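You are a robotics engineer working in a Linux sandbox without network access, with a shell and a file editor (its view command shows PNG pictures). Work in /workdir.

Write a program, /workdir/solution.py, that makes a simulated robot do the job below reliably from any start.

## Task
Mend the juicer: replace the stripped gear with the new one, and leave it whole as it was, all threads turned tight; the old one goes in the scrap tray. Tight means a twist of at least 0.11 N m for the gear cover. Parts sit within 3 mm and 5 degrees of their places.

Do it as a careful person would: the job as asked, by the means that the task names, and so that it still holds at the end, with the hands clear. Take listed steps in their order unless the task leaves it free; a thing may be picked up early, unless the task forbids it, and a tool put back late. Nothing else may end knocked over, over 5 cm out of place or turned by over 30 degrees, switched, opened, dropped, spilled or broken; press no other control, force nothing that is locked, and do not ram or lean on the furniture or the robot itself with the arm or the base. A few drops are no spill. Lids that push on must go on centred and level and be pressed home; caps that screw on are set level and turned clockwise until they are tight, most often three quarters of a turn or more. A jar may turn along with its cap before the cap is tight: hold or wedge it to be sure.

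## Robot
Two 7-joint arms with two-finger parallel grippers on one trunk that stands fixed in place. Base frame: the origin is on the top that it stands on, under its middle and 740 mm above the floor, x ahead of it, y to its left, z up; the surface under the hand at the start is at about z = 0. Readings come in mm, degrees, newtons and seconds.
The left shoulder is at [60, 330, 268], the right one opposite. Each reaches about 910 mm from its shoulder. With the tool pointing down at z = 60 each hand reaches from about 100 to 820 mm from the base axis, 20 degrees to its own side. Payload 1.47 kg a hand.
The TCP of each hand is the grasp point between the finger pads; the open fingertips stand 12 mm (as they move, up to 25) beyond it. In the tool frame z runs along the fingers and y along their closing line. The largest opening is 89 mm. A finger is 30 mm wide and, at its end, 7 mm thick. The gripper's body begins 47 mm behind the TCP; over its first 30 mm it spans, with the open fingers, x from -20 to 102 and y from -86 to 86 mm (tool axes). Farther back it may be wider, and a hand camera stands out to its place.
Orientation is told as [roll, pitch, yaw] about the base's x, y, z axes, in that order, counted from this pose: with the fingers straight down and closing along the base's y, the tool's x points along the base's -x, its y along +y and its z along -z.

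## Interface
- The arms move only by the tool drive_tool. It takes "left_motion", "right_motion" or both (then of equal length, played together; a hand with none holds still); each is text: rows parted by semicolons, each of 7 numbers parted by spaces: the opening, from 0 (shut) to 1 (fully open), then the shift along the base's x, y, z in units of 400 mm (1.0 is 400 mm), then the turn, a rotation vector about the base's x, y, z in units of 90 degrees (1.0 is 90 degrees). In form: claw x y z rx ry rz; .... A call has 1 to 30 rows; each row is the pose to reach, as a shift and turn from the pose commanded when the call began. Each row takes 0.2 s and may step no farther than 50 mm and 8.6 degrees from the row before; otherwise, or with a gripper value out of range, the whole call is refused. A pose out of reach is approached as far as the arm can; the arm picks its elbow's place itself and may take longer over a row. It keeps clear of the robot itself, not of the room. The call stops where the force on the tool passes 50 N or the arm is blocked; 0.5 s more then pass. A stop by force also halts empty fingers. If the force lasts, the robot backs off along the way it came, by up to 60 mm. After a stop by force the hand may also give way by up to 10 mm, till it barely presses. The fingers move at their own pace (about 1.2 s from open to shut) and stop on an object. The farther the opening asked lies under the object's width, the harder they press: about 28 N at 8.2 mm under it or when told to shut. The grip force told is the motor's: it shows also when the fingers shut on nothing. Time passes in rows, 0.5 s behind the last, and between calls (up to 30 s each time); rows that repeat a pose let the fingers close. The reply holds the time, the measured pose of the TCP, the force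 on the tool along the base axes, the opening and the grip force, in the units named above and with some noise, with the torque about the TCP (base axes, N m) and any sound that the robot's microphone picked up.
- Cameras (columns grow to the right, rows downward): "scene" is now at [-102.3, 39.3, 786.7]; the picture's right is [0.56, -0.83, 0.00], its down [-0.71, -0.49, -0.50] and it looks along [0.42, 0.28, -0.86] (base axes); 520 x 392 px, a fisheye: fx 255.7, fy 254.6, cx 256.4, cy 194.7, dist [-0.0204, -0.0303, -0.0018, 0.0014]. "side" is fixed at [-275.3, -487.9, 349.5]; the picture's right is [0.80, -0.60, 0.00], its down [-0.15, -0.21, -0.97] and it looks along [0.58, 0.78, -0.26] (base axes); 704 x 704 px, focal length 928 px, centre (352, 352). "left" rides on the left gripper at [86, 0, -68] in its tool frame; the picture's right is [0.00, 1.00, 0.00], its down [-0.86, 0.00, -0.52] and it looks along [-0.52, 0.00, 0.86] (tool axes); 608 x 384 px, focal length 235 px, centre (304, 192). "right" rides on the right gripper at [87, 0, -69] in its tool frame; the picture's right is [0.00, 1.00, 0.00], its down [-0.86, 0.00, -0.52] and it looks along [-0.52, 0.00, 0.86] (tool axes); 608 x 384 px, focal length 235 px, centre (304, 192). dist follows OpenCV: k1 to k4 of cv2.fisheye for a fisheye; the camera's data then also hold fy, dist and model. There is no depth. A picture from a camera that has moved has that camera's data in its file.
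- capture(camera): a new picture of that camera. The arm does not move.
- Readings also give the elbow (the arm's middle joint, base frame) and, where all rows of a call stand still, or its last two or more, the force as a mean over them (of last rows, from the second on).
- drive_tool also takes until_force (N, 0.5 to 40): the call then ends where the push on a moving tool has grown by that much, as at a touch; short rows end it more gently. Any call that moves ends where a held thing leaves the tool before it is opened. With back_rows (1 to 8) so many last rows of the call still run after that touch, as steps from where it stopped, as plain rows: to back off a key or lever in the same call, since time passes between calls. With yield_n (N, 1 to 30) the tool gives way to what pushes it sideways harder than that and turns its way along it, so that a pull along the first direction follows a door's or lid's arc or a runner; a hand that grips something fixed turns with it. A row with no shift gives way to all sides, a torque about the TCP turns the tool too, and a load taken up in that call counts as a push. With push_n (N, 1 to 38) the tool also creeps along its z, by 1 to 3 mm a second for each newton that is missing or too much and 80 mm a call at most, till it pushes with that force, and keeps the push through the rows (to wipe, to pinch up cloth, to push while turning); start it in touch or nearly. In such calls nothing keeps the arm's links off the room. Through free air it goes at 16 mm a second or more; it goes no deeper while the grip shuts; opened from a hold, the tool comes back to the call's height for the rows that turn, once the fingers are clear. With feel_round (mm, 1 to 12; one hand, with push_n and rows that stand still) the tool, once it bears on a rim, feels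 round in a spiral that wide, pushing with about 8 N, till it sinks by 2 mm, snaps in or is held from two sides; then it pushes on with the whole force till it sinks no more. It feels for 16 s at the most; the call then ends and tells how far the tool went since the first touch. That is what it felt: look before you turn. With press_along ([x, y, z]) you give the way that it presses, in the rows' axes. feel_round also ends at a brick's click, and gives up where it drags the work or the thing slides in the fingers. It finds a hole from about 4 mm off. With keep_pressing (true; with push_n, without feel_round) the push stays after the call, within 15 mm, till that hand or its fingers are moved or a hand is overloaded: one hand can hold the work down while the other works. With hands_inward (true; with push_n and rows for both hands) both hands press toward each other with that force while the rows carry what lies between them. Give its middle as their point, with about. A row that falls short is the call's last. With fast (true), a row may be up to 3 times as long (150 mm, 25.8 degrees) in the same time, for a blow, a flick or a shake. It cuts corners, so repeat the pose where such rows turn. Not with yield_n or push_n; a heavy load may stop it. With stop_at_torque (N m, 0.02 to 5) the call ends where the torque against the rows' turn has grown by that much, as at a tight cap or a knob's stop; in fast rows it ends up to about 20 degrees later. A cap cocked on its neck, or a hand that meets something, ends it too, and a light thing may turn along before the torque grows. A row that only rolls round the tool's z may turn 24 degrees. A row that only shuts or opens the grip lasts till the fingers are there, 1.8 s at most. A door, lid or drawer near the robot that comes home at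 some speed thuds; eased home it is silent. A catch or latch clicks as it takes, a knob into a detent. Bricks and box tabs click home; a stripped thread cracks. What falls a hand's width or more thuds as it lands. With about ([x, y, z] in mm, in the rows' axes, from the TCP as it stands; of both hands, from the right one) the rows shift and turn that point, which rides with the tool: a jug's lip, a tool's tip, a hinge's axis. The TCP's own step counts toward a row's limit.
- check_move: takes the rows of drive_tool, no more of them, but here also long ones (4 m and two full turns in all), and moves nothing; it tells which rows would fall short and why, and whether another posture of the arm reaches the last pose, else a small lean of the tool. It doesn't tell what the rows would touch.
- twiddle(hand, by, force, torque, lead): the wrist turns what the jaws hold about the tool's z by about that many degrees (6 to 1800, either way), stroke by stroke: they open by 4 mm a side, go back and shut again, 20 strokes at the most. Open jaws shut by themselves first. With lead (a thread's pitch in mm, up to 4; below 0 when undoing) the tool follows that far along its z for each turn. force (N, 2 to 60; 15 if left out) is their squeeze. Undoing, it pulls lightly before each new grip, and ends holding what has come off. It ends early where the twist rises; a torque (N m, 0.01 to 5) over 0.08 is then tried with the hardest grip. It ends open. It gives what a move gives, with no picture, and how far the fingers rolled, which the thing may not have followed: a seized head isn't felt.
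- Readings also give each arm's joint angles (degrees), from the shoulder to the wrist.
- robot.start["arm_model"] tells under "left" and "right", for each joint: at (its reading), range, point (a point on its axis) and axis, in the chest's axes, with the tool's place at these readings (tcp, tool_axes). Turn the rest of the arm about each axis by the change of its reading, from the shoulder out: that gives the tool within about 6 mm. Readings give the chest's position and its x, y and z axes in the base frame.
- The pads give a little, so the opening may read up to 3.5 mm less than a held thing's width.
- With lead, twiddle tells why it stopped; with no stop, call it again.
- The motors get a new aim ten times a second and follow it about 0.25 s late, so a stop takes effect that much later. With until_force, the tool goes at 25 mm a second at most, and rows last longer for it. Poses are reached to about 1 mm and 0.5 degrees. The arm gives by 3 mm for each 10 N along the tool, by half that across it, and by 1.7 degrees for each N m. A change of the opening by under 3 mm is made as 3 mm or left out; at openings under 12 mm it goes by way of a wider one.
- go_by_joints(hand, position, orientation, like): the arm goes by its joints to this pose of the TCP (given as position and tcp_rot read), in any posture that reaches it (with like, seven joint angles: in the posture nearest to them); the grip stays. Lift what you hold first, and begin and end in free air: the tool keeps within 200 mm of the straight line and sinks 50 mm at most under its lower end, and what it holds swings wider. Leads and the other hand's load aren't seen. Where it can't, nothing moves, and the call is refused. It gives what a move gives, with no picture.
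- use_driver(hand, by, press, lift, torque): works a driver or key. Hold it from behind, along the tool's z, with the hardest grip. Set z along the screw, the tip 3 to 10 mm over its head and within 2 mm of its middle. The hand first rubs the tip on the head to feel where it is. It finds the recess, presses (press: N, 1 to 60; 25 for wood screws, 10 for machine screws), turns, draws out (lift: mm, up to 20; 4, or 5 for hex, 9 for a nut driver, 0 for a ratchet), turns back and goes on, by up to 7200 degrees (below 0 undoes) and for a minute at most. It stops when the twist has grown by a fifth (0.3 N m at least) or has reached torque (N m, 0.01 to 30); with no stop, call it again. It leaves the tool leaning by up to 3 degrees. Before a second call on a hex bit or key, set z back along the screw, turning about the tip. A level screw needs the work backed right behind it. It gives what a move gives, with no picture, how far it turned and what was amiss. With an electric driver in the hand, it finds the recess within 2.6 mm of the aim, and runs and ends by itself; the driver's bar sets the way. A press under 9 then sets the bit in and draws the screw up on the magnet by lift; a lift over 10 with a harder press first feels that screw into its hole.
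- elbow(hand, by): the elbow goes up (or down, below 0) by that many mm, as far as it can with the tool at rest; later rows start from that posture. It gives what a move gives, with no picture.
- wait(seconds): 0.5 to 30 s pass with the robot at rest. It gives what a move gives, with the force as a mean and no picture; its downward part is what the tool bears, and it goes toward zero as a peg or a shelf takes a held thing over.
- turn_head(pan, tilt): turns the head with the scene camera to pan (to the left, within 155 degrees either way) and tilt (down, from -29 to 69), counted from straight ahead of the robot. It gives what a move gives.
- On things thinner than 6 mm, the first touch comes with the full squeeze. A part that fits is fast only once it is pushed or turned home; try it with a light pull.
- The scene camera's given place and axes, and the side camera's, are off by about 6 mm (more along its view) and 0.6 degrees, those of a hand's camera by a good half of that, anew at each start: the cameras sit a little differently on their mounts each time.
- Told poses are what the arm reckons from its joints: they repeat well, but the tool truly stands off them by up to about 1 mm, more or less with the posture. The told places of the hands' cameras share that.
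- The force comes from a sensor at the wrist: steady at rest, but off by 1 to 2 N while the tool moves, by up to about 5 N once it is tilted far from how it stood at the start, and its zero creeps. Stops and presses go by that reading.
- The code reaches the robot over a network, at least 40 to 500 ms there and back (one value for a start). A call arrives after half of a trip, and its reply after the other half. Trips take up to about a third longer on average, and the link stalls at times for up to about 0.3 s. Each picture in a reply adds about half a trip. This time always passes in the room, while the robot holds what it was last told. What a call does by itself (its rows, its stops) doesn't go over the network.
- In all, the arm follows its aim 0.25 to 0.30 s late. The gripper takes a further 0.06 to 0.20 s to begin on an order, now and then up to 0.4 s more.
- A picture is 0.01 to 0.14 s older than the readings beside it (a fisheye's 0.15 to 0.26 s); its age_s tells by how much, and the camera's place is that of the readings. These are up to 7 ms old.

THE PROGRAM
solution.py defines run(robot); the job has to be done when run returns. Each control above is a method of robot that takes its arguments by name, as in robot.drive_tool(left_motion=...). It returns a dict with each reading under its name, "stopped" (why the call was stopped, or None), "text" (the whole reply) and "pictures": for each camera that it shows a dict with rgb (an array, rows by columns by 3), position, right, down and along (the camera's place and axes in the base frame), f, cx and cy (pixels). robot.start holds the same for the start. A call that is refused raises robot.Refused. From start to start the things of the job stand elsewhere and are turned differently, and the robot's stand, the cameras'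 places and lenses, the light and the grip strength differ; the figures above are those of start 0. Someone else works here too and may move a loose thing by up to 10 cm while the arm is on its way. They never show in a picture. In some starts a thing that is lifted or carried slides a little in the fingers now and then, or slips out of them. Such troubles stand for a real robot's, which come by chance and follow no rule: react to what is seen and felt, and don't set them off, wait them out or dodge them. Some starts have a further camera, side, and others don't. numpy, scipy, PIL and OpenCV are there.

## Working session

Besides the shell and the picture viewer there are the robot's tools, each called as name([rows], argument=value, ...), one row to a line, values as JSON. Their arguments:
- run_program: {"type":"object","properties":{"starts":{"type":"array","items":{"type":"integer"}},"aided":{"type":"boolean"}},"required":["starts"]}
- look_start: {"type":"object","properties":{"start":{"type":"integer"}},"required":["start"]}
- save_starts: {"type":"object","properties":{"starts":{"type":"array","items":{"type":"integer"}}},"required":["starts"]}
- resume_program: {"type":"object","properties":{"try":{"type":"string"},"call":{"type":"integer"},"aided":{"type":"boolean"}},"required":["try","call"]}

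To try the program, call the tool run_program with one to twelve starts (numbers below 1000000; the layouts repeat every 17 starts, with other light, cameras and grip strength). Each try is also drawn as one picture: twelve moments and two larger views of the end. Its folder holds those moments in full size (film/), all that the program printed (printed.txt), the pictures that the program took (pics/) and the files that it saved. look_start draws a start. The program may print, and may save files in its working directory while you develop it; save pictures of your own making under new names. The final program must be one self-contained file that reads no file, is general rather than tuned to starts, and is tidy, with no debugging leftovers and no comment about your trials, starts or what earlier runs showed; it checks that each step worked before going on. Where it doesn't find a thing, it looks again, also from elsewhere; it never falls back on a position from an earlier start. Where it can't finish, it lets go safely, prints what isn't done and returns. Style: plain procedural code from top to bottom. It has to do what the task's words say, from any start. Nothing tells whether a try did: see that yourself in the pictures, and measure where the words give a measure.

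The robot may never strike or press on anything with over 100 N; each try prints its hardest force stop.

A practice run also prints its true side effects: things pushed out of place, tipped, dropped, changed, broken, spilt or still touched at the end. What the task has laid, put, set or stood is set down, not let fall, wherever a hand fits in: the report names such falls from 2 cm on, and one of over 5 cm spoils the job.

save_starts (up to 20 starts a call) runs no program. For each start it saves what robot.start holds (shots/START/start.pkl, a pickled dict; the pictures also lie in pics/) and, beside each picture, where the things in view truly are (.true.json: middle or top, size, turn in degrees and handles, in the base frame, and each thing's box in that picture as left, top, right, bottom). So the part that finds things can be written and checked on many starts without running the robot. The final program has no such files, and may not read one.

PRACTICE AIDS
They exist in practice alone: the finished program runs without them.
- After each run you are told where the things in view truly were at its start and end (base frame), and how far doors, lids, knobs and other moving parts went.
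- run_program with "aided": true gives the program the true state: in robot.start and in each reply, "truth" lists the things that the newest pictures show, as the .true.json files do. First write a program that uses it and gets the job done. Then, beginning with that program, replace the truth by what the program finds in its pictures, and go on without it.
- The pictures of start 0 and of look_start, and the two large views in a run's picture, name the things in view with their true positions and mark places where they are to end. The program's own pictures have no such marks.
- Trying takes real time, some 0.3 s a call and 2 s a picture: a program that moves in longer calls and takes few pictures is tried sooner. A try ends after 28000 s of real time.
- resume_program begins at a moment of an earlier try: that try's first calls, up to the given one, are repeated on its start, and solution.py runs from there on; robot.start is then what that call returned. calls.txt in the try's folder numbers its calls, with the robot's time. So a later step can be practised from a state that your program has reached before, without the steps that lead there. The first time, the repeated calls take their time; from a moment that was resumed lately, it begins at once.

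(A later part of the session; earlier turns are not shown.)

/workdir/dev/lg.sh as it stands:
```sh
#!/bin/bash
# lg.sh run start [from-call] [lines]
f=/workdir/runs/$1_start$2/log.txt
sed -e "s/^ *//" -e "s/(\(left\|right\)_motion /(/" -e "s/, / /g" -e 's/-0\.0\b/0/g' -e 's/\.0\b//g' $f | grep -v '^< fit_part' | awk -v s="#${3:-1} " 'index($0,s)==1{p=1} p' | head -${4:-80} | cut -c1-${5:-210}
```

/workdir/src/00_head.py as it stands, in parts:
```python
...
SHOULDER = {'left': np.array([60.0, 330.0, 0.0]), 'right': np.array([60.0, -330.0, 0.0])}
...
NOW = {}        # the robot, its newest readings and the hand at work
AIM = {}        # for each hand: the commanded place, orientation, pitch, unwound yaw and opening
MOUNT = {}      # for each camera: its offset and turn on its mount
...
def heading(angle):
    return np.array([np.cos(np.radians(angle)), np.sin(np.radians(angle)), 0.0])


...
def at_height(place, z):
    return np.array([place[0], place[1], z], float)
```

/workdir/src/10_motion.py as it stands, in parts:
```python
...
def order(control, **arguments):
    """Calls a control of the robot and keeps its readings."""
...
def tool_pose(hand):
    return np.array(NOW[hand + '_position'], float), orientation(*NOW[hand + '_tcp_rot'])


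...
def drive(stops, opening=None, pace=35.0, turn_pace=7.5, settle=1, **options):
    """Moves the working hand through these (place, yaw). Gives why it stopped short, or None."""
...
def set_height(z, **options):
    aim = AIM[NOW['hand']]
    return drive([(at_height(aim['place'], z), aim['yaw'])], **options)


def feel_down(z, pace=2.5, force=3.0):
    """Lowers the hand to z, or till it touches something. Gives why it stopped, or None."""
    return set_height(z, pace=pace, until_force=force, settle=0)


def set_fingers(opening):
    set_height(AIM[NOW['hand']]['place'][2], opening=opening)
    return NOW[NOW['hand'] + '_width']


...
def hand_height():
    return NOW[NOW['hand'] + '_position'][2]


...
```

run_program(starts=[136,137,139,140,141,142], aided=true)

```text
start 136: the program ran to its end; ended at 489 s after 309 calls; force stops 0; side effects: none; picture: runs/046_start136/film.png
truly, at the start (base frame, mm): juicer base middle [310.0, 192.0, 40.0], turned -115.0 degrees; new gear middle [165.0, 159.0, 10.0], turned -47.0 degrees; juice jug middle [306.0, 182.0, 115.0], turned -115.0 degrees; strainer middle [310.0, 192.0, 147.0], turned -115.0 degrees; juicing cone middle [310.0, 192.0, 165.0], turned -115.0 degrees; gear cover middle [310.0, 192.0, 87.0], turned -115.0 degrees; press scrap top [185.0, -50.0, 4.0], turned -90.0 degrees; juicer leaflet middle [464.0, 534.0, 133.0], turned -85.0 degrees; scrap tray middle [185.0, -50.0, 13.0], turned -90.0 degrees; ring gear middle [220.0, -200.0, 29.0], turned -90.0 degrees
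truly, at the end (base frame, mm): juicer base middle [310.0, 192.0, 40.0], turned -115.0 degrees; new gear middle [296.0, 161.0, 72.0], turned 58.0 degrees; juice jug middle [305.0, 183.0, 115.0], turned -115.0 degrees; strainer middle [310.0, 192.0, 147.0], turned -115.0 degrees; juicing cone middle [310.0, 192.0, 165.0], turned -115.0 degrees; gear cover middle [310.0, 192.0, 87.0], turned -71.0 degrees; stripped gear middle [183.0, -48.0, 14.0], turned -116.0 degrees; press scrap top [185.0, -50.0, 4.0], turned -90.0 degrees; scrap tray middle [185.0, -50.0, 13.0], turned -90.0 degrees; juicer leaflet middle [464.0, 534.0, 133.0], turned -85.0 degrees
Done. The gear cover took a twist of 0.19 N m.
end 309 calls 40 pics 802 s real; cpu 16

start 137: the program ran to its end; ended at 545 s after 372 calls; force stops 0; side effects: none; picture: runs/046_start137/film.png
truly, at the start (base frame, mm): juicer base middle [284.0, 180.0, 40.0], turned -60.0 degrees; new gear middle [43.0, 108.0, 10.0], turned 102.0 degrees; juice jug middle [289.0, 171.0, 115.0], turned -60.0 degrees; strainer middle [284.0, 180.0, 147.0], turned -60.0 degrees; juicing cone middle [284.0, 180.0, 165.0], turned -60.0 degrees; gear cover middle [284.0, 180.0, 87.0], turned -60.0 degrees; press scrap top [185.0, -50.0, 4.0], turned -90.0 degrees; juicer leaflet middle [546.0, 422.0, 133.0], turned -90.0 degrees; scrap tray middle [185.0, -50.0, 13.0], turned -90.0 degrees
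truly, at the end (base frame, mm): juicer base middle [284.0, 180.0, 40.0], turned -60.0 degrees; new gear middle [301.0, 151.0, 72.0], turned 132.0 degrees; juice jug middle [290.0, 172.0, 115.0], turned -61.0 degrees; strainer middle [284.0, 180.0, 147.0], turned -62.0 degrees; juicing cone middle [284.0, 180.0, 165.0], turned -60.0 degrees; gear cover middle [284.0, 180.0, 87.0], turned -12.0 degrees; stripped gear middle [183.0, -56.0, 14.0], turned -49.0 degrees; press scrap top [185.0, -50.0, 4.0], turned -90.0 degrees; scrap tray middle [185.0, -50.0, 13.0], turned -90.0 degrees; juicer leaflet middle [546.0, 422.0, 133.0], turned -90.0 degrees; ring gear middle [220.0, -200.0, 29.0], turned -90.0 degrees
#199 !! move drive gear base/bring_to_seat the drive gear does not go home
#319 !! move jug base/bring_to_seat the hand was stopped on its way: stopped in row 5 (right han
Done. The gear cover took a twist of 0.19 N m.
end 372 calls 52 pics 939 s real; cpu 19

start 139: the program ran to its end; ended at 540 s after 325 calls; force stops 0; side effects: none; picture: runs/046_start139/film.png
truly, at the start (base frame, mm): juicer base middle [241.0, 227.0, 40.0], turned -93.0 degrees; new gear middle [142.0, 119.0, 10.0], turned -168.0 degrees; juice jug middle [240.0, 216.0, 115.0], turned -93.0 degrees; strainer middle [241.0, 227.0, 147.0], turned -93.0 degrees; juicing cone middle [241.0, 227.0, 165.0], turned -93.0 degrees; gear cover middle [241.0, 227.0, 87.0], turned -93.0 degrees; press scrap top [185.0, -50.0, 4.0], turned -90.0 degrees; juicer leaflet middle [482.0, 534.0, 133.0], turned -87.0 degrees
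truly, at the end (base frame, mm): juicer base middle [241.0, 227.0, 40.0], turned -93.0 degrees; new gear middle [239.0, 194.0, 72.0], turned -150.0 degrees; juice jug middle [240.0, 217.0, 115.0], turned -93.0 degrees; strainer middle [241.0, 228.0, 147.0], turned -93.0 degrees; juicing cone middle [241.0, 228.0, 165.0], turned -92.0 degrees; gear cover middle [241.0, 227.0, 87.0], turned -46.0 degrees; stripped gear middle [184.0, -55.0, 13.0], turned -93.0 degrees; press scrap top [185.0, -50.0, 4.0], turned -90.0 degrees; scrap tray middle [185.0, -50.0, 13.0], turned -90.0 degrees; juicer leaflet middle [482.0, 534.0, 133.0], turned -87.0 degrees
#160 !! move new gear base/grip new gear the fingers did not come down round the new gear
Done. The gear cover took a twist of 0.19 N m.
end 325 calls 44 pics 860 s real; cpu 16

start 140: the program ran to its end; ended at 1032 s after 637 calls; force stops 0; side effects: none; picture: runs/046_start140/film.png
truly, at the start (base frame, mm): juicer base middle [311.0, 186.0, 40.0], turned -97.0 degrees; new gear middle [144.0, 164.0, 10.0], turned -107.0 degrees; juice jug middle [310.0, 175.0, 115.0], turned -97.0 degrees; strainer middle [311.0, 186.0, 147.0], turned -97.0 degrees; juicing cone middle [311.0, 186.0, 165.0], turned -97.0 degrees; gear cover middle [311.0, 186.0, 87.0], turned -97.0 degrees; press scrap top [185.0, -50.0, 4.0], turned -90.0 degrees; juicer leaflet middle [422.0, 544.0, 133.0], turned -85.0 degrees; scrap tray middle [185.0, -50.0, 13.0], turned -90.0 degrees; ring gear middle [220.0, -200.0, 29.0], turned -90.0 degrees; planet carrier middle [265.0, -260.0, 23.0], turned -90.0 degrees
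truly, at the end (base frame, mm): juicer base middle [311.0, 186.0, 40.0], turned -97.0 degrees; new gear middle [307.0, 153.0, 72.0], turned -2.0 degrees; juice jug middle [310.0, 174.0, 115.0], turned -99.0 degrees; strainer middle [312.0, 187.0, 151.0], turned -99.0 degrees; juicing cone middle [201.0, 100.0, 26.0], turned -104.0 degrees; gear cover middle [311.0, 186.0, 87.0], turned -9.0 degrees; stripped gear middle [183.0, -48.0, 13.0], turned -142.0 degrees; press scrap top [185.0, -50.0, 4.0], turned -90.0 degrees; scrap tray middle [185.0, -50.0, 13.0], turned -90.0 degrees; ring gear middle [220.0, -200.0, 29.0], turned -90.0 degrees; wear plate middle [175.0, -260.0, 23.0], turned -90.0 degrees; planet carrier middle [265.0, -260.0, 23.0], turned -90.0 degrees; gear board middle [220.0, -290.0, 12.0], turned 0.0 degrees
#206 !! move cover base/bring_to_seat/look_at_seat 0.00 258.00 the hand was stopped on its way: stopped in row 5 (right han
#304 !! move jug base/bring_to_seat the hand was stopped on its way: stopped in row 4 (right han
#332 !! move jug base/bring_to_seat the jug does not go home
#388 !! move cone base/bring_to_seat the cone does not go home
#415 !! move cone base/bring_to_seat the cone does not go home
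#442 !! move cone base/bring_to_seat the cone does not go home
#469 !! move cone base/bring_to_seat the cone does not go home
#496 !! move cone base/bring_to_seat the cone does not go home
#523 !! move cone base/bring_to_seat the cone does not go home
Stopped because the cone does not go home.
Not done: not fitted or not tight: cone.
end 637 calls 103 pics 1443 s real; cpu 35

start 141: the program ran to its end; ended at 207 s after 171 calls; force stops 0; side effects: none; picture: runs/046_start141/film.png
truly, at the start (base frame, mm): juicer base middle [335.0, -194.0, 40.0], turned 77.0 degrees; new gear middle [284.0, -51.0, 10.0], turned 12.0 degrees; juice jug middle [338.0, -184.0, 115.0], turned 77.0 degrees; strainer middle [335.0, -194.0, 147.0], turned 77.0 degrees; juicing cone middle [335.0, -194.0, 165.0], turned 77.0 degrees; gear cover middle [335.0, -194.0, 87.0], turned 77.0 degrees; press scrap top [148.0, -77.0, 4.0], turned -136.0 degrees; juicer leaflet middle [246.0, -584.0, 133.0], turned 124.0 degrees; scrap tray middle [148.0, -77.0, 13.0], turned -136.0 degrees
truly, at the end (base frame, mm): juicer base middle [338.0, -186.0, 40.0], turned 77.0 degrees; new gear middle [284.0, -51.0, 10.0], turned 12.0 degrees; drive gear middle [338.0, -186.0, 122.0], turned 78.0 degrees; juice jug middle [341.0, -176.0, 115.0], turned 65.0 degrees; strainer middle [462.0, -115.0, 14.0], turned 96.0 degrees; juicing cone middle [411.0, -34.0, 26.0], turned 76.0 degrees; gear cover middle [338.0, -186.0, 87.0], turned 77.0 degrees; press scrap top [148.0, -77.0, 4.0], turned -136.0 degrees; wear plate middle [-25.0, 202.0, 23.0], turned 135.0 degrees; nylon planet gear middle [-106.0, 219.0, 19.0], turned 135.0 degrees; nylon planet gear middle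 [-71.0, 255.0, 19.0], turned 135.0 degrees; planet carrier middle [-88.0, 138.0, 23.0], turned 135.0 degrees; ring gear middle [-14.0, 127.0, 29.0], turned 135.0 degrees; nylon planet gear middle [-141.0, 184.0, 19.0], turned 135.0 degrees; gear board middle [-78.0, 191.0, 12.0], turned -135.0 degrees; steel planet gear middle [-141.0, 255.0, 19.0], turned 135.0 degrees
#47 !! move jug table/put_aside/set_down the hand was stopped on its way: stopped in row 4 (left hand
#57 !! recover jug/check_part jug/examine jug the jug is not where it was
#74 !! recover jug/check_part jug/examine jug the jug is not where it was
#85 !! recover jug/check_part jug/examine jug the hand cannot get there
#92 !! recover jug/check_part jug/examine jug the hand cannot get there
#99 !! recover jug/check_part jug/examine jug the hand cannot get there
#106 !! recover jug/check_part jug/examine jug the hand cannot get there
#112 !! recover jug/check_part jug/examine jug the hand cannot get there
#119 !! recover jug/check_part jug/examine jug the hand cannot get there
Stopped because the jug is not where it was.
Not done: the stripped gear is not in the scrap tray.
Not done: not fitted or not tight: new gear, cover, jug, cone.
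end 171 calls 59 pics 321 s real; cpu 20

start 142: the program ran to its end; ended at 436 s after 302 calls; force stops 0; side effects: none; picture: runs/046_start142/film.png
truly, at the start (base frame, mm): juicer base middle [310.0, -61.0, 40.0], turned 74.0 degrees; new gear middle [332.0, -243.0, 10.0], turned 148.0 degrees; juice jug middle [313.0, -51.0, 115.0], turned 74.0 degrees; strainer middle [310.0, -61.0, 147.0], turned 74.0 degrees; juicing cone middle [310.0, -61.0, 165.0], turned 74.0 degrees; gear cover middle [310.0, -61.0, 87.0], turned 74.0 degrees; press scrap top [165.0, 46.0, 4.0], turned -142.0 degrees; juicer leaflet middle [255.0, -572.0, 133.0], turned 135.0 degrees; scrap tray middle [165.0, 46.0, 13.0], turned -142.0 degrees
truly, at the end (base frame, mm): juicer base middle [310.0, -61.0, 40.0], turned 74.0 degrees; new gear middle [320.0, -29.0, 72.0], turned 74.0 degrees; juice jug middle [314.0, -51.0, 115.0], turned 74.0 degrees; strainer middle [311.0, -61.0, 147.0], turned 74.0 degrees; juicing cone middle [311.0, -61.0, 165.0], turned 74.0 degrees; gear cover middle [310.0, -61.0, 87.0], turned -71.0 degrees; stripped gear middle [157.0, 42.0, 14.0], turned 134.0 degrees; press scrap top [165.0, 46.0, 4.0], turned -142.0 degrees; scrap tray middle [165.0, 46.0, 13.0], turned -142.0 degrees; ring gear middle [-14.0, 127.0, 29.0], turned 135.0 degrees
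Done. The gear cover took a twist of 0.18 N m.
end 302 calls 39 pics 775 s real; cpu 14
```

```bash
cd /workdir; dev/lg.sh 046 141 40 26 220; echo =====; dev/lg.sh 046 140 299 22 220; echo ...; dev/lg.sh 046 140 322 34 220
```

```text
#40 t58.4 drive ((16)) [345.7 -146.4 250] [-0.2 -0.1 76.8] F [-0.4 -0.5 0.1] M [0.07 -0.07 0.01] w 35.6 J7 -42.7 
#41 capture v011
T drive gear [335 -194 122] tilt 0 yaw 77 footz 70 
< recognise jug [334.2 -195.2 89] = [334.3 -195 89] err [-0.7 -1]
< handle_direction [334.3 -195 89] = 76.14 
< over_handle  = ([354.9 -111.5 134] 76.15) 
#42 t60.4 drive ((5)) [355.5 -111.2 203.7] [-0.2 -0.2 76.1] F [-0.4 -0.1 0.3] M [0 -0.05 0] w 35.6 J7 -46.4 
#43 t64 drive ((15) (until_force 4.00)) [355.2 -111.7 134.1] [-0.2 -0.2 76.1] F [0 -0.4 0] M [0.05 -0.01 0.01] w 35.6 J7 -46.6 
#44 t65 drive ((2)) [355.1 -111.7 134] [0.1 0.2 76.1] F [-0.5 -0.1 0.1] M [0.01 -0.03 0.01] w 10.8 J7 -47.1 
> lift 
#45 t69.9 drive ((21) (until_force 9.00)) [355.3 -112.1 237.3] [0.2 0.2 76] F [-0.9 -1.6 -1.4] M [-0.04 0.04 -0.02] w 10.8 J7 -47.3 
T juicer base [338 -186 40] tilt 0 yaw 77 footz 0 moved 9
T drive gear [338 -184 122] tilt 2 yaw 78 footz 69 moved 10
H juice jug in tool [59.1 -1.4 72.5] tilt 22 footz 107
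H strainer in tool [81.8 -1.7 47.6] tilt 22 footz 153
T gear cover [338 -186 87] tilt 0 yaw 77 footz 62 moved 9
> put_aside 
#46 check_move every row is in reach
GAP 34 put_aside 
> set_down [520.6 -41.8 45.8] 76.09 0.00
#47 t71.5 drive ((13)) [431.2 -79.4 252] [0.2 0.1 76.1] F [-0.2 -0.1 0.1] M [0.01 -0.03 0] w 0 J7 -56 stopped in row 4 (left hand): the held thing left the tool; the commanded pose is now the measured one
T drive gear [338 -186 122] tilt 0 yaw 78 footz 70 moved 2
H juice jug in tool [115.2 63.9 137.4] tilt 0 footz 89
H strainer in tool [28.9 -34.6 231.9] tilt 3 footz 1
!! Trouble('the hand was stopped on its way: stopped in row 4 (left hand): the held thing left the tool; the commanded pose is now the measured one')
> recover jug
=====
#299 t479.4 drive ((5)) [473.3 59.6 102] [0 -0.1 -97.4] F [0.1 0.1 0.3] M [-0.03 0.02 -0.01] w 36 J7 -28.7 
#300 t482.6 drive ((12) (until_force 4.00)) [474.1 60 44.6] [0 -0.1 -97.4] F [-0.3 -0.1 0.2] M [0 -0.06 -0.01] w 36 J7 -25.8 
#301 t484.6 drive ((2)) [473.9 60.1 44.8] [0 -0.1 -97.4] F [-0.3 -1 1.4] M [-0.03 0.1 0] w 10.8 J7 -25.8 
> lift 
#302 t486.2 drive ((4) (until_force 9.00)) [473.2 59.4 62.4] [0 0 -97.3] F [-0.1 -0.3 -1.5] M [-0.09 0.01 -0.02] w 10.8 J7 -26.6 
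H juice jug in tool [74.2 0.4 18.4] tilt 0 footz 18
H strainer in tool [85.3 0 -13.6] tilt 0 footz 62
> bring_to_seat 
#303 check_move every row is in reach
GAP 82 bring_to_seat 
#304 t488.3 drive ((13)) [446.7 65.8 182.2] [0.1 0.3 -97.4] F [0 -0.1 0] M [0.01 0 -0.01] w 0 J7 -28.8 stopped in row 4 (right hand): the held thing left the tool; the commanded pose is now the measured one
H juice jug in tool [62.5 20 156.6] tilt 0 footz 0
H strainer in tool [76 21.4 120.6] tilt 6 footz 41
!! Trouble('the hand was stopped on its way: stopped in row 4 (right hand): the held thing left the tool; the commanded pose is now the measured one')
> recover jug
> free_the_hand 
#305 t489.4 drive ((2)) [446.6 65.9 182.1] [0 0.2 -97.4] F [-0.1 0 -0.1] M [0.01 -0.02 -0.01] w 36 J7 -28.8 
#306 t491.3 drive ((5)) [446.6 65.3 260] [0 0.2 -97.3] F [0 0 -0.1] M [0 0 -0.01] w 36 J7 -30.6 
> find_again jug
#307 t492.7 drive ((3)) [446.4 65.5 330.2] [-0.1 0 -97.4] F [-0.5 -0.1 -0.1] M [0.02 -0.06 -0.01] w 36 J7 -30.9 
#308 capture v041
< recognise jug [457.8 150.6 0] 220 = [477.8 138.8 0] err [-0.2 -0.2]
...
#322 check_move every row is in reach
#323 t512.1 drive ((19)) [468.7 89.6 161.7] [0.2 0 -99.8] F [-0.1 0.2 0] M [-0.02 -0.02 -0.01] w 36 J7 -24.7 
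#324 capture v046
< recognise jug [477 138.2 0] = [476 139 0] err [-2 0]
< handle_direction [476 139 0] = -99.35 
< over_handle  = ([462 54.1 45] -99.35) 
#325 t514.6 drive ((5)) [462.1 53.6 102] [-0.1 0 -99.3] F [-0.1 -0.1 0.1] M [0.01 -0.01 -0.01] w 36 J7 -26.4 
#326 t517.8 drive ((12) (until_force 4.00)) [462.1 53.9 45.5] [-0.1 0 -99.3] F [0.1 -0.4 0.1] M [0.05 0.02 -0.01] w 36 J7 -24 
#327 t519.8 drive ((2)) [462.1 53.9 45.5] [-0.1 0 -99.3] F [0.6 0 -0.3] M [-0.04 0.07 -0.01] w 10.8 J7 -24 
> lift 
#328 t521.3 drive ((4) (until_force 9.00)) [462.2 53.8 62.8] [-0.1 -0.2 -99.3] F [-0.5 -0.3 -1.6] M [-0.07 -0.05 -0.01] w 10.8 J7 -24.7 
H juice jug in tool [72.4 1.2 19.5] tilt 0 footz 17
H strainer in tool [86.4 0.8 -17.5] tilt 6 footz 59
> bring_to_seat 
#329 check_move every row is in reach
GAP 82 bring_to_seat 
#330 t525 drive ((13)) [299 100.9 251.5] [0.1 0.1 -98.5] F [-0.2 -0.2 -1.7] M [-0.09 -0.01 -0.01] w 10.8 J7 -18.3 
H juice jug in tool [72.9 0.2 25.6] tilt 4 footz 194
H strainer in tool [89.2 0.8 -9.3] tilt 2 footz 245
#331 t531.9 drive ((30) (until_force 3.00)) [298.6 100.4 177.5] [0 0 -98.5] F [-0.1 -0.2 -1.3] M [-0.09 -0.01 0] w 10.8 J7 -15.6 
H juice jug in tool [72.5 0.7 25.5] tilt 4 footz 119
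H strainer in tool [89.6 0.2 -9.5] tilt 2 footz 171
#332 t534.4 drive ((20) (until_force 3.00)) [298.8 102.1 162] [0.1 0.6 -98.4] F [0 0.8 -0.4] M [0.04 -0.04 -0.01] w 10.8 J7 -15 
H juice jug in tool [72.5 0.5 24.8] tilt 4 footz 106
H strainer in tool [89 0.2 -10.1] tilt 3 footz 156
!! Trouble('the jug does not go home')
> recover jug
> free_the_hand 
> lift 
#333 t538.2 drive ((15) (until_force 9.00)) [299.1 100.8 236.8] [0.1 -0.1 -98.4] F [-0.2 0 -1.6] M [-0.13 -0.02 -0.02] w 10.8 J7 -17.9 
H juice jug in tool [72.1 0.3 25.7] tilt 4 footz 178
H strainer in tool [89.1 -0.1 -9.4] tilt 2 footz 230
> put_aside 
#334 check_move every row is in reach
```

View /workdir/runs/046_start141/film.png

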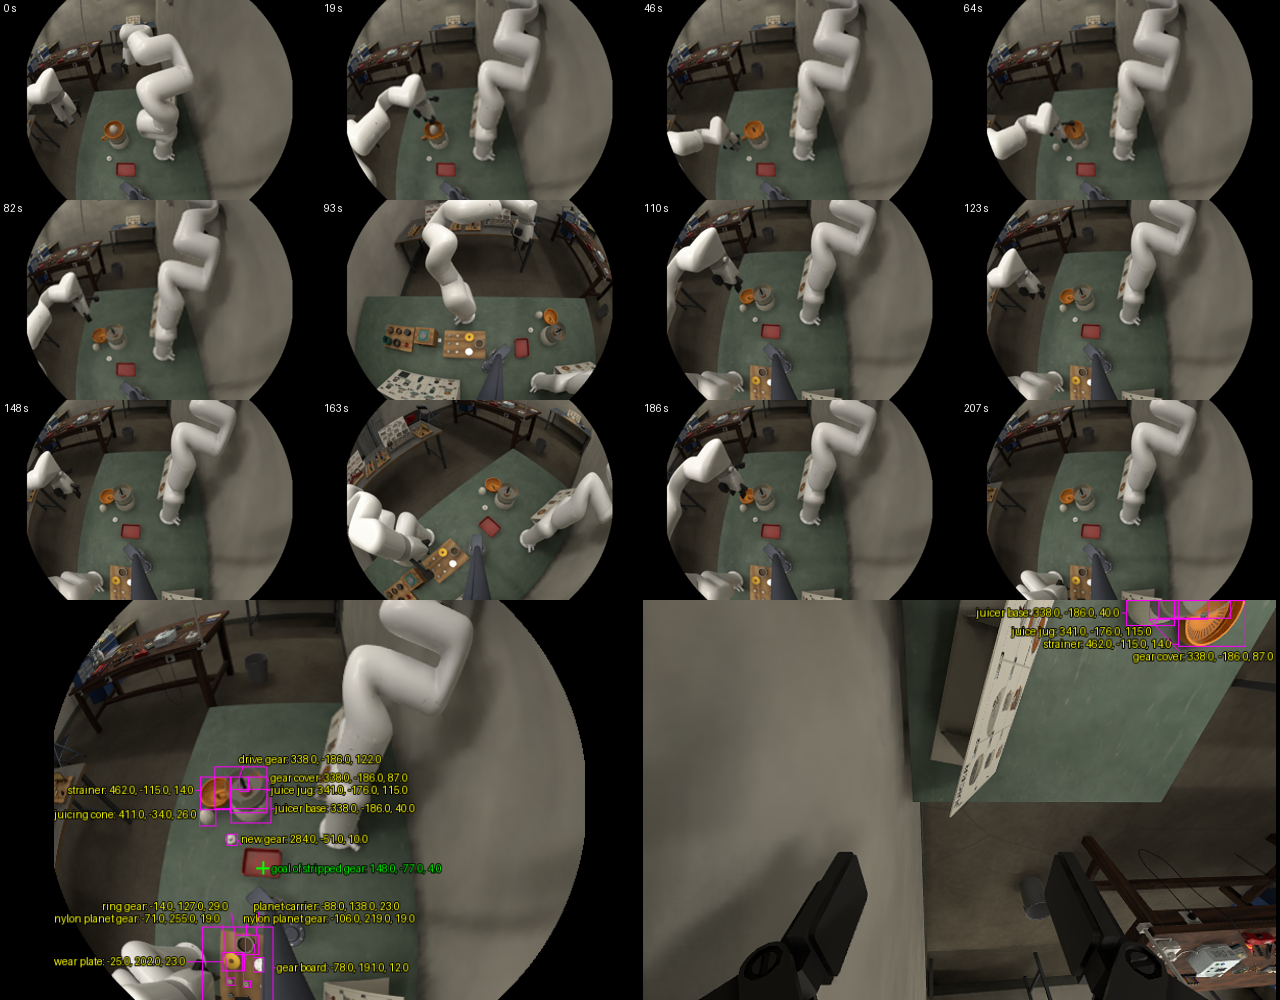

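```bash
cd /workdir; cat dev/show.py; grep -n "capture v0" runs/046_start141/log.txt | head -24 | awk '{print $2,$4}' | tr '\n' ';'; python dev/show.py 046_start141/v012 046_start141/v013 046_start141/v014 046_start141/v016
```

```text
exec(open('dev/vt.py').read())
ims=[]
for f in sys.argv[1:]:
    v=load(f'runs/{f}.pkl'); im=v['rgb'][:,:,::-1].astype(np.uint8).copy()
    if im.shape[:2]!=(384,608): im=cv2.resize(im,(608,384))
    cv2.putText(im,v['name'],(4,14),0,.5,(0,255,255)); ims.append(im)
sheet(ims,2 if len(ims)<5 else 3)
#3 v000;#6 v001;#8 v002;#10 v003;#12 v004;#14 v005;#16 v006;#19 v007;#22 v008;#25 v009;#37 v010;#41 v011;#51 v012;#52 v013;#55 v014;#57 v015;#61 v016;#62 v017;#64 v018;#65 v019;#68 v020;#69 v021;#72 v022;#74 v023;
```

View /workdir/pics/a.png

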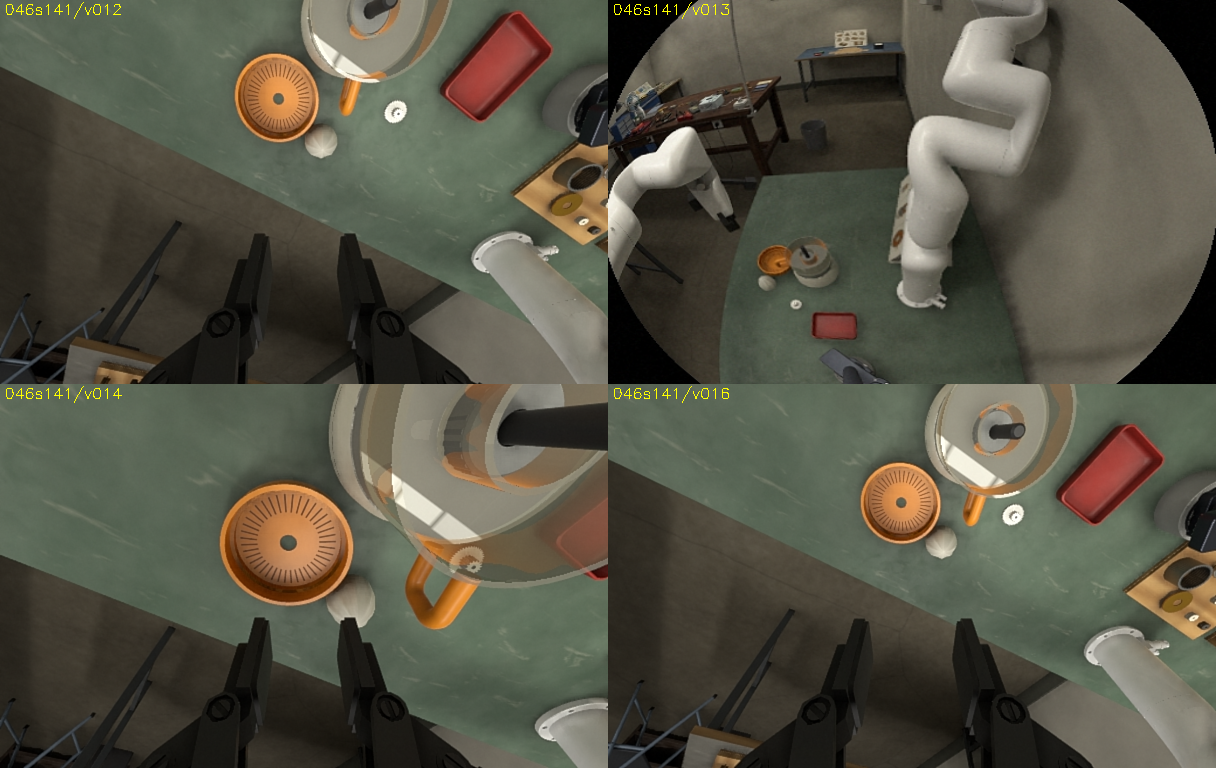

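```bash
cd /workdir; dev/lg.sh 046 140 308 400 200 | grep -v "check_move\|^GAP" | awk '/^#37[0-9] /{p=1} /capture|strainer|recognise|^> move/{print} /^#390 /{exit}' | cut -c1-110 | head -70; cat dev/vt.py
```

```text
#308 capture v041
< recognise jug [457.8 150.6 0] 220 = [477.8 138.8 0] err [-0.2 -0.2]
#311 capture v042
< recognise jug [477.8 138.8 0] = [477 138.2 0] err [-1 -0.8]
#314 capture v043
#317 capture v044
#320 capture v045
< recognise cover [311.5 186.4 62] = [311.2 186.2 62] err [0.2 0.2]
> move jug base
#324 capture v046
< recognise jug [477 138.2 0] = [476 139 0] err [-2 0]
H strainer in tool [86.4 0.8 -17.5] tilt 6 footz 59
H strainer in tool [89.2 0.8 -9.3] tilt 2 footz 245
H strainer in tool [89.6 0.2 -9.5] tilt 2 footz 171
H strainer in tool [89 0.2 -10.1] tilt 3 footz 156
H strainer in tool [89.1 -0.1 -9.4] tilt 2 footz 230
H strainer in tool [89 -0.1 -10.1] tilt 2 footz 61
H strainer in tool [89 0.1 -11] tilt 3 footz 48
H strainer in tool [85.7 0.3 -7.7] tilt 6 footz 41
#340 capture v047
< recognise jug [484.5 145.7 0] 220 = [485.5 144.2 0] err [0.5 -0.8]
#343 capture v048
< recognise jug [485.5 144.2 0] = [484.8 143.8 0] err [-0.2 -1.2]
#346 capture v049
#349 capture v050
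#352 capture v051
< recognise cover [311.2 186.2 62] = [311.2 186.3 62] err [0.2 0.3]
> move jug base
#356 capture v052
< recognise jug [484.8 143.8 0] = [483.8 144.9 0] err [-1.2 -0.1]
H strainer in tool [86.3 0.4 -17.6] tilt 6 footz 60
H strainer in tool [86.1 1 -17.4] tilt 6 footz 247
H strainer in tool [86.1 0.9 -17.1] tilt 6 footz 174
H strainer in tool [85.7 0.8 -17.4] tilt 7 footz 144
H strainer in tool [86.8 0.7 -2] tilt 6 footz 131
#369 capture v053
< recognise jug [311.3 187.5 89] = [311.6 186.8 89] err [-0.4 -0.2]
#372 capture v054
#375 capture v055
> move cone base
#378 capture v056
< recognise cone [365.1 25.6 0] = [360.9 29.3 0] err [-1.1 0.3]
#386 capture v057
< recognise jug [311.6 186.8 89] = [313.6 190.3 89] err [1.6 3.3]
#396 capture v058
< recognise cone [200.3 100 0] 220 = [200.6 99.7 0] err [-0.4 -0.3]
#399 capture v059
< recognise cone [200.6 99.7 0] = [199.9 99.7 0] err [-1.1 -0.3]
#402 capture v060
< recognise jug [313.6 190.3 89] = [311.6 186.7 89] err [-0.4 -0.3]
> move cone base
#405 capture v061
< recognise cone [199.9 99.7 0] = [200.1 99.7 0] err [-0.9 -0.3]
#413 capture v062
< recognise jug [311.6 186.7 89] = [313.5 190.5 89] err [1.5 3.5]
#423 capture v063
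< recognise cone [199.8 100.2 0] 220 = [200.2 100 0] err [0.2 0]
#426 capture v064
< recognise cone [200.2 100 0] = [199.8 100 0] err [-0.2 0]
#429 capture v065
< recognise jug [313.5 190.5 89] = [311.3 186.6 89] err [-0.7 -0.4]
> move cone base
#432 capture v066
< recognise cone [199.8 100 0] = [199.8 100.2 0] err [-0.2 0.2]
#440 capture v067
< recognise jug [311.3 186.6 89] = [313.5 190.4 89] err [1.5 3.4]
#450 capture v068
< recognise cone [199.9 100.2 0] 220 = [200.2 100.4 0] err [0.2 0.4]
#453 capture v069
< recognise cone [200.2 100.4 0] = [199.6 100.3 0] err [-0.4 0.3]
import pickle,sys,glob,json
for f in ['00_head','10_motion','20_vision','30_room','40_finding']: exec(open(f'/workdir/src/{f}.py').read())
CAL0=np.load('/workdir/dev/cal0.npy')[:6]
MOUNT.update(scene=np.zeros(6),left=np.zeros(6),right=CAL0)
def load(f):
    """old: '007/e0'; new: 'runs/015_start3/v012.pkl'"""
    if f.endswith('.pkl'):
        d=pickle.load(open(f,'rb')); NOW.update(d['now']); cam=d['camera']
        v=make_view(d['pic'],cam); v['dev']=d; BUILT[:]=d.get('built',[]); MOUNT[cam]=d['mount']; v['name']=f.split('/')[-2][:3]+'s'+f.split('/')[-2].split('start')[1]+'/'+f.split('/')[-1][:-4]
    else:
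        d=pickle.load(open('runs/'+f.replace('/','_start0/')+'.pkl','rb')); NOW.update(d['r']); MOUNT['right']=CAL0
        v=make_view(d['pic'],'right'); v['name']=f
    v['truth']={t['name']:t for t in d['truth'] or []}
    return v
def draw(v,shape,foot,size=230,sc=2,mask=True):
    im=v['rgb'][:,:,::-1].astype(np.uint8).copy()
    if mask: im[v['clear']==0,0]=90
    im=cv2.resize(im,None,fx=sc,fy=sc,interpolation=cv2.INTER_CUBIC)
    P,_,_=outline(v,shape,foot); px=project(v,foot+P)
    for u in px: cv2.circle(im,tuple(int(k) for k in np.round((u+.5)*sc-.5)),1,(255,0,255),-1)
    c=(px.min(0)+px.max(0))/2*sc; c=np.clip(c,size*0.6,[im.shape[1]-size*.6,im.shape[0]-size*.6])
    im=cv2.getRectSubPix(im,(size*2,size*2),(int(c[0])+.5,int(c[1])+.5)); cv2.putText(im,v['name'],(4,14),0,.5,(0,255,255)); return im
def sheet(ims,cols=4,out='pics/a.png'):
    while len(ims)%cols: ims.append(ims[0]*0)
    cv2.imwrite(out,np.vstack([np.hstack(ims[i:i+cols]) for i in range(0,len(ims),cols)]))
```

```bash
cd /workdir; python dev/show.py 046_start140/v011 046_start140/v046 046_start140/v053 046_start140/v057
```

```text
(no output)
```

View /workdir/pics/a.png

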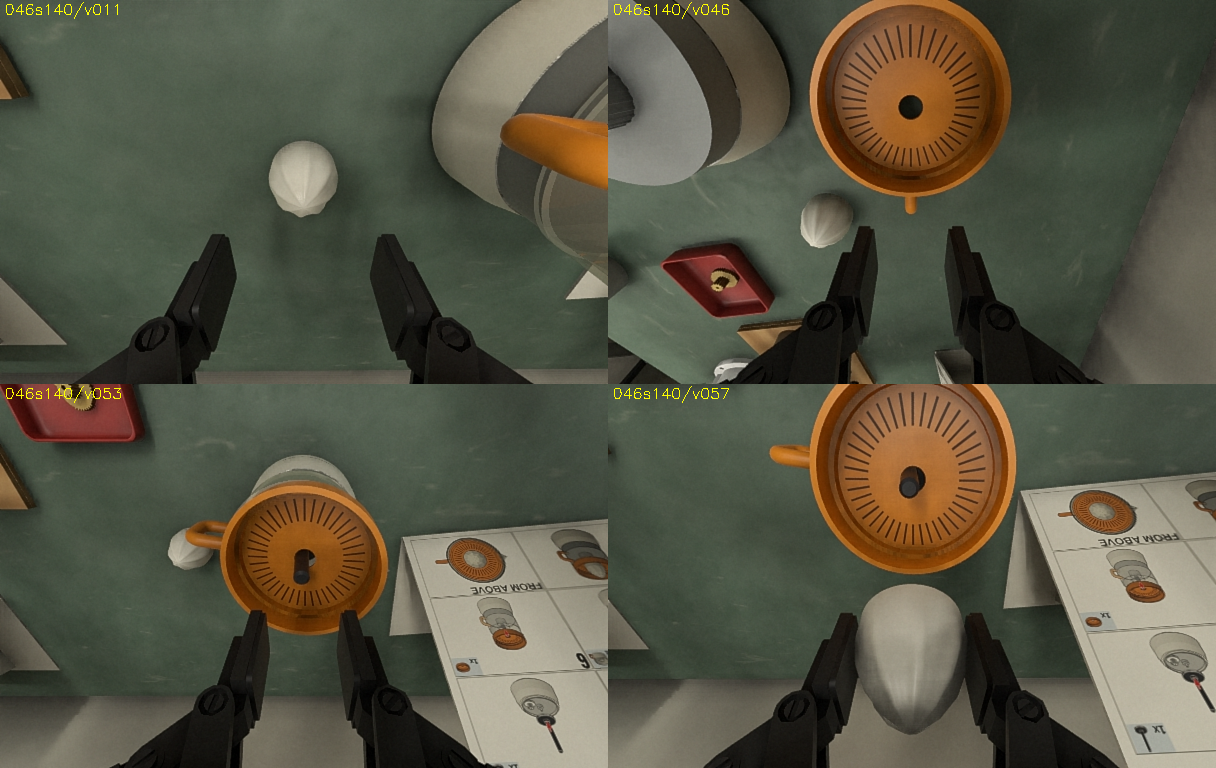

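```bash
cd /workdir; dev/lg.sh 046 140 366 14 170; cat > dev/probe_head.py <<'E'
import pickle
def setup(robot, hand):
    NOW.update(robot.start, robot=robot, hand=hand)
    MOUNT.update({camera: np.zeros(6) for camera in ('scene', 'left', 'right')})
    for h in SHOULDER:
        place, turn = tool_pose(h)
        AIM[h] = dict(place=place, turn=turn, pitch=0.0, yaw=NOW[h + '_tcp_rot'][2], opening=NOW[h+'_width'])
def tell(tag, names=('strainer','juice jug')):
    h=NOW['hand']; r=order('wait',seconds=0.5); c=order('capture',camera=h)
    print(tag, NOW[h+'_position'], 'F',NOW[h+'_force'],'M',NOW[h+'_moment'],'w',NOW[h+'_width'],[(t['name'][-5:],t['centre'],t['tilt']) for t in c.get('truth') or [] if t['name'] in names])
E
cat src/00_head.py src/10_motion.py src/20_vision.py dev/probe_head.py > solution.py; cat >> solution.py <<'E'
def run(robot):
    setup(robot,'right'); tell('start')
    yaw=AIM['right']['yaw']
    drive([(np.array([311.5,186.5,215.]),yaw)],36)
    set_height(178)
    print(feel_down(150)); tell('touch')
    set_height(hand_height(), push_n=10.0, settle=5); tell('push')
    print(set_height(hand_height(), feel_round=4.0, push_n=10.0)); tell('feel')
    set_height(hand_height()+10); print(feel_down(150)); tell('touch')
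    set_height(220)
E
```

```text
#366 t596.5 drive ((7)) [298.6 101.9 250.5] [0.1 -0.1 -98.2] F [-0.3 0.1 -0.2] M [-0.01 -0.05 -0.01] w 36 J7 -18.4 
> check_part jug
> examine jug
#367 check_move every row is in reach
GAP 126 examine jug
#368 t600.8 drive ((16)) [310.7 187.9 249.8] [-0.1 0.1 0] F [-0.1 -0.3 -0.1] M [0.04 -0.02 0] w 36 J7 -103.6 
#369 capture v053
< recognise jug [311.3 187.5 89] = [311.6 186.8 89] err [-0.4 -0.2]
< examine jug = {..} 
< handle_direction [311.6 186.8 89] = 55.36 
> find_handle 
#370 check_move every row is in reach
GAP 134 find_handle 
#371 t603.6 drive ((5)) [371.7 187.1 299.5] [-0.1 0.1 0] F [-0.3 0.1 0] M [-0.02 -0.05 -0.02] w 36 J7 -109.2 
```

resume_program(try="046_start140", call=368, aided=true)

```text
start 140: the program ran to its end; ended at 637 s after 18 calls; force stops 0; side effects: none; picture: runs/047_start140/film.png
truly, at the start (base frame, mm): juicer base middle [311.0, 186.0, 40.0], turned -97.0 degrees; new gear middle [144.0, 164.0, 10.0], turned -107.0 degrees; juice jug middle [310.0, 175.0, 115.0], turned -97.0 degrees; strainer middle [311.0, 186.0, 147.0], turned -97.0 degrees; juicing cone middle [311.0, 186.0, 165.0], turned -97.0 degrees; gear cover middle [311.0, 186.0, 87.0], turned -97.0 degrees; press scrap top [185.0, -50.0, 4.0], turned -90.0 degrees; juicer leaflet middle [422.0, 544.0, 133.0], turned -85.0 degrees; scrap tray middle [185.0, -50.0, 13.0], turned -90.0 degrees; ring gear middle [220.0, -200.0, 29.0], turned -90.0 degrees; planet carrier middle [265.0, -260.0, 23.0], turned -90.0 degrees
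truly, at the end (base frame, mm): juicer base middle [312.0, 186.0, 40.0], turned -97.0 degrees; new gear middle [307.0, 153.0, 72.0], turned -2.0 degrees; drive gear middle [312.0, 187.0, 122.0], turned -122.0 degrees; juice jug middle [311.0, 174.0, 115.0], turned -99.0 degrees; strainer middle [313.0, 188.0, 151.0], turned -100.0 degrees; juicing cone middle [362.0, 29.0, 26.0], turned -98.0 degrees; gear cover middle [312.0, 186.0, 87.0], turned -9.0 degrees; stripped gear middle [183.0, -48.0, 13.0], turned -142.0 degrees; press scrap top [185.0, -50.0, 4.0], turned -90.0 degrees; scrap tray middle [185.0, -50.0, 13.0], turned -90.0 degrees; juicer leaflet middle [422.0, 544.0, 133.0], turned -85.0 degrees; ring gear middle [220.0, -200.0, 29.0], turned -90.0 degrees
start [310.8, 187.6, 249.8] F [0.0, -0.3, 0.0] M [0.04, 0.0, 0.0] w 36.0 [('e jug', [310.0, 174.0, 115.0], 0), ('ainer', [312.0, 187.0, 151.0], 6)]
stopped in row 7 (right hand): the force on the tool changed by as much as was asked; the commanded pose now lies on the row's line, as far along as the tool got
touch [312.4, 186.7, 167.5] F [-0.1, -0.6, 1.0] M [0.03, -0.03, -0.01] w 36.0 [('e jug', [310.0, 174.0, 115.0], 0), ('ainer', [312.0, 188.0, 151.0], 7)]
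push [312.2, 189.4, 165.9] F [-0.3, 1.4, 9.2] M [0.21, -0.09, -0.01] w 37.2 [('e jug', [310.0, 174.0, 115.0], 0), ('ainer', [312.0, 187.0, 151.0], 6)]
None
feel [314.4, 192.0, 163.5] F [-3.2, 1.1, 7.7] M [0.01, 0.03, -0.03] w 36.0 [('e jug', [311.0, 174.0, 115.0], 0), ('ainer', [313.0, 188.0, 151.0], 7)]
stopped in row 3 (right hand): the force on the tool changed by as much as was asked; the commanded pose now lies on the row's line, as far along as the tool got
touch [317.6, 189.7, 168.2] F [-0.1, 0.1, 0.4] M [-0.04, -0.05, -0.01] w 34.8 [('e jug', [311.0, 174.0, 115.0], 0), ('ainer', [313.0, 188.0, 151.0], 7)]
```

```bash
cd /workdir; cat src/00_head.py src/10_motion.py src/20_vision.py dev/probe_head.py > solution.py; cat >> solution.py <<'E'
def run(robot):
    setup(robot,'right')
    axis=np.array([311.4,186.4,0]); yaw=0.0
    spot=axis+59.3*heading(yaw-90)
    drive([(at_height(spot,215),yaw)],24)
    print(feel_down(170)); 
    set_fingers(0); tell('pinch')
    print(set_height(184,pace=4.0,until_force=6.0)); tell('up')
    print(feel_down(160)); tell('down')
    set_fingers(24); set_height(215); tell('off')
    drive([(at_height(axis,215),yaw)],36); set_height(178)
    print(feel_down(150)); tell('touch')
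    set_height(220)
E
```

```text
(no output)
```

resume_program(try="046_start140", call=368, aided=true)

```text
start 140: the program ran to its end; ended at 631 s after 21 calls; force stops 0; side effects: none; picture: runs/048_start140/film.png
truly, at the start (base frame, mm): juicer base middle [311.0, 186.0, 40.0], turned -97.0 degrees; new gear middle [144.0, 164.0, 10.0], turned -107.0 degrees; juice jug middle [310.0, 175.0, 115.0], turned -97.0 degrees; strainer middle [311.0, 186.0, 147.0], turned -97.0 degrees; juicing cone middle [311.0, 186.0, 165.0], turned -97.0 degrees; gear cover middle [311.0, 186.0, 87.0], turned -97.0 degrees; press scrap top [185.0, -50.0, 4.0], turned -90.0 degrees; juicer leaflet middle [422.0, 544.0, 133.0], turned -85.0 degrees; scrap tray middle [185.0, -50.0, 13.0], turned -90.0 degrees; ring gear middle [220.0, -200.0, 29.0], turned -90.0 degrees; planet carrier middle [265.0, -260.0, 23.0], turned -90.0 degrees
truly, at the end (base frame, mm): juicer base middle [311.0, 186.0, 40.0], turned -97.0 degrees; drive gear middle [312.0, 186.0, 122.0], turned -122.0 degrees; juice jug middle [310.0, 174.0, 115.0], turned -99.0 degrees; strainer middle [312.0, 185.0, 147.0], turned -99.0 degrees; juicing cone middle [362.0, 29.0, 26.0], turned -98.0 degrees; gear cover middle [311.0, 186.0, 87.0], turned -9.0 degrees; stripped gear middle [183.0, -48.0, 13.0], turned -142.0 degrees; press scrap top [185.0, -50.0, 4.0], turned -90.0 degrees; scrap tray middle [185.0, -50.0, 13.0], turned -90.0 degrees; juicer leaflet middle [422.0, 544.0, 133.0], turned -85.0 degrees; ring gear middle [220.0, -200.0, 29.0], turned -90.0 degrees
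None
pinch [311.9, 128.3, 171.9] F [-0.8, 2.8, 1.4] M [0.23, 0.03, 0.03] w 6.0 [('e jug', [310.0, 174.0, 115.0], 0), ('ainer', [312.0, 187.0, 152.0], 6)]
None
up [311.7, 126.6, 183.8] F [-0.1, 0.1, -0.6] M [-0.05, -0.02, -0.02] w 5.1 [('e jug', [310.0, 174.0, 115.0], 0), ('ainer', [312.0, 185.0, 159.0], 1)]
stopped in row 6 (right hand): the force on the tool changed by as much as was asked; the commanded pose now lies on the row's line, as far along as the tool got
down [311.9, 127.3, 173.6] F [-0.3, -0.1, 0.4] M [0.0, 0.01, 0.0] w 5.1 [('e jug', [310.0, 174.0, 115.0], 0), ('ainer', [312.0, 186.0, 148.0], 1)]
off [311.8, 126.9, 215.3] F [-0.2, -0.1, -0.1] M [0.02, -0.04, -0.02] w 24.0 [('e jug', [310.0, 174.0, 115.0], 0), ('ainer', [312.0, 185.0, 147.0], 0)]
stopped in row 9 (right hand): the force on the tool changed by as much as was asked; the commanded pose now lies on the row's line, as far along as the tool got
touch [311.8, 186.3, 160.5] F [-0.4, 0.2, 0.7] M [-0.03, -0.03, -0.01] w 36.0 [('e jug', [310.0, 174.0, 115.0], 0), ('ainer', [312.0, 185.0, 147.0], 0)]
```

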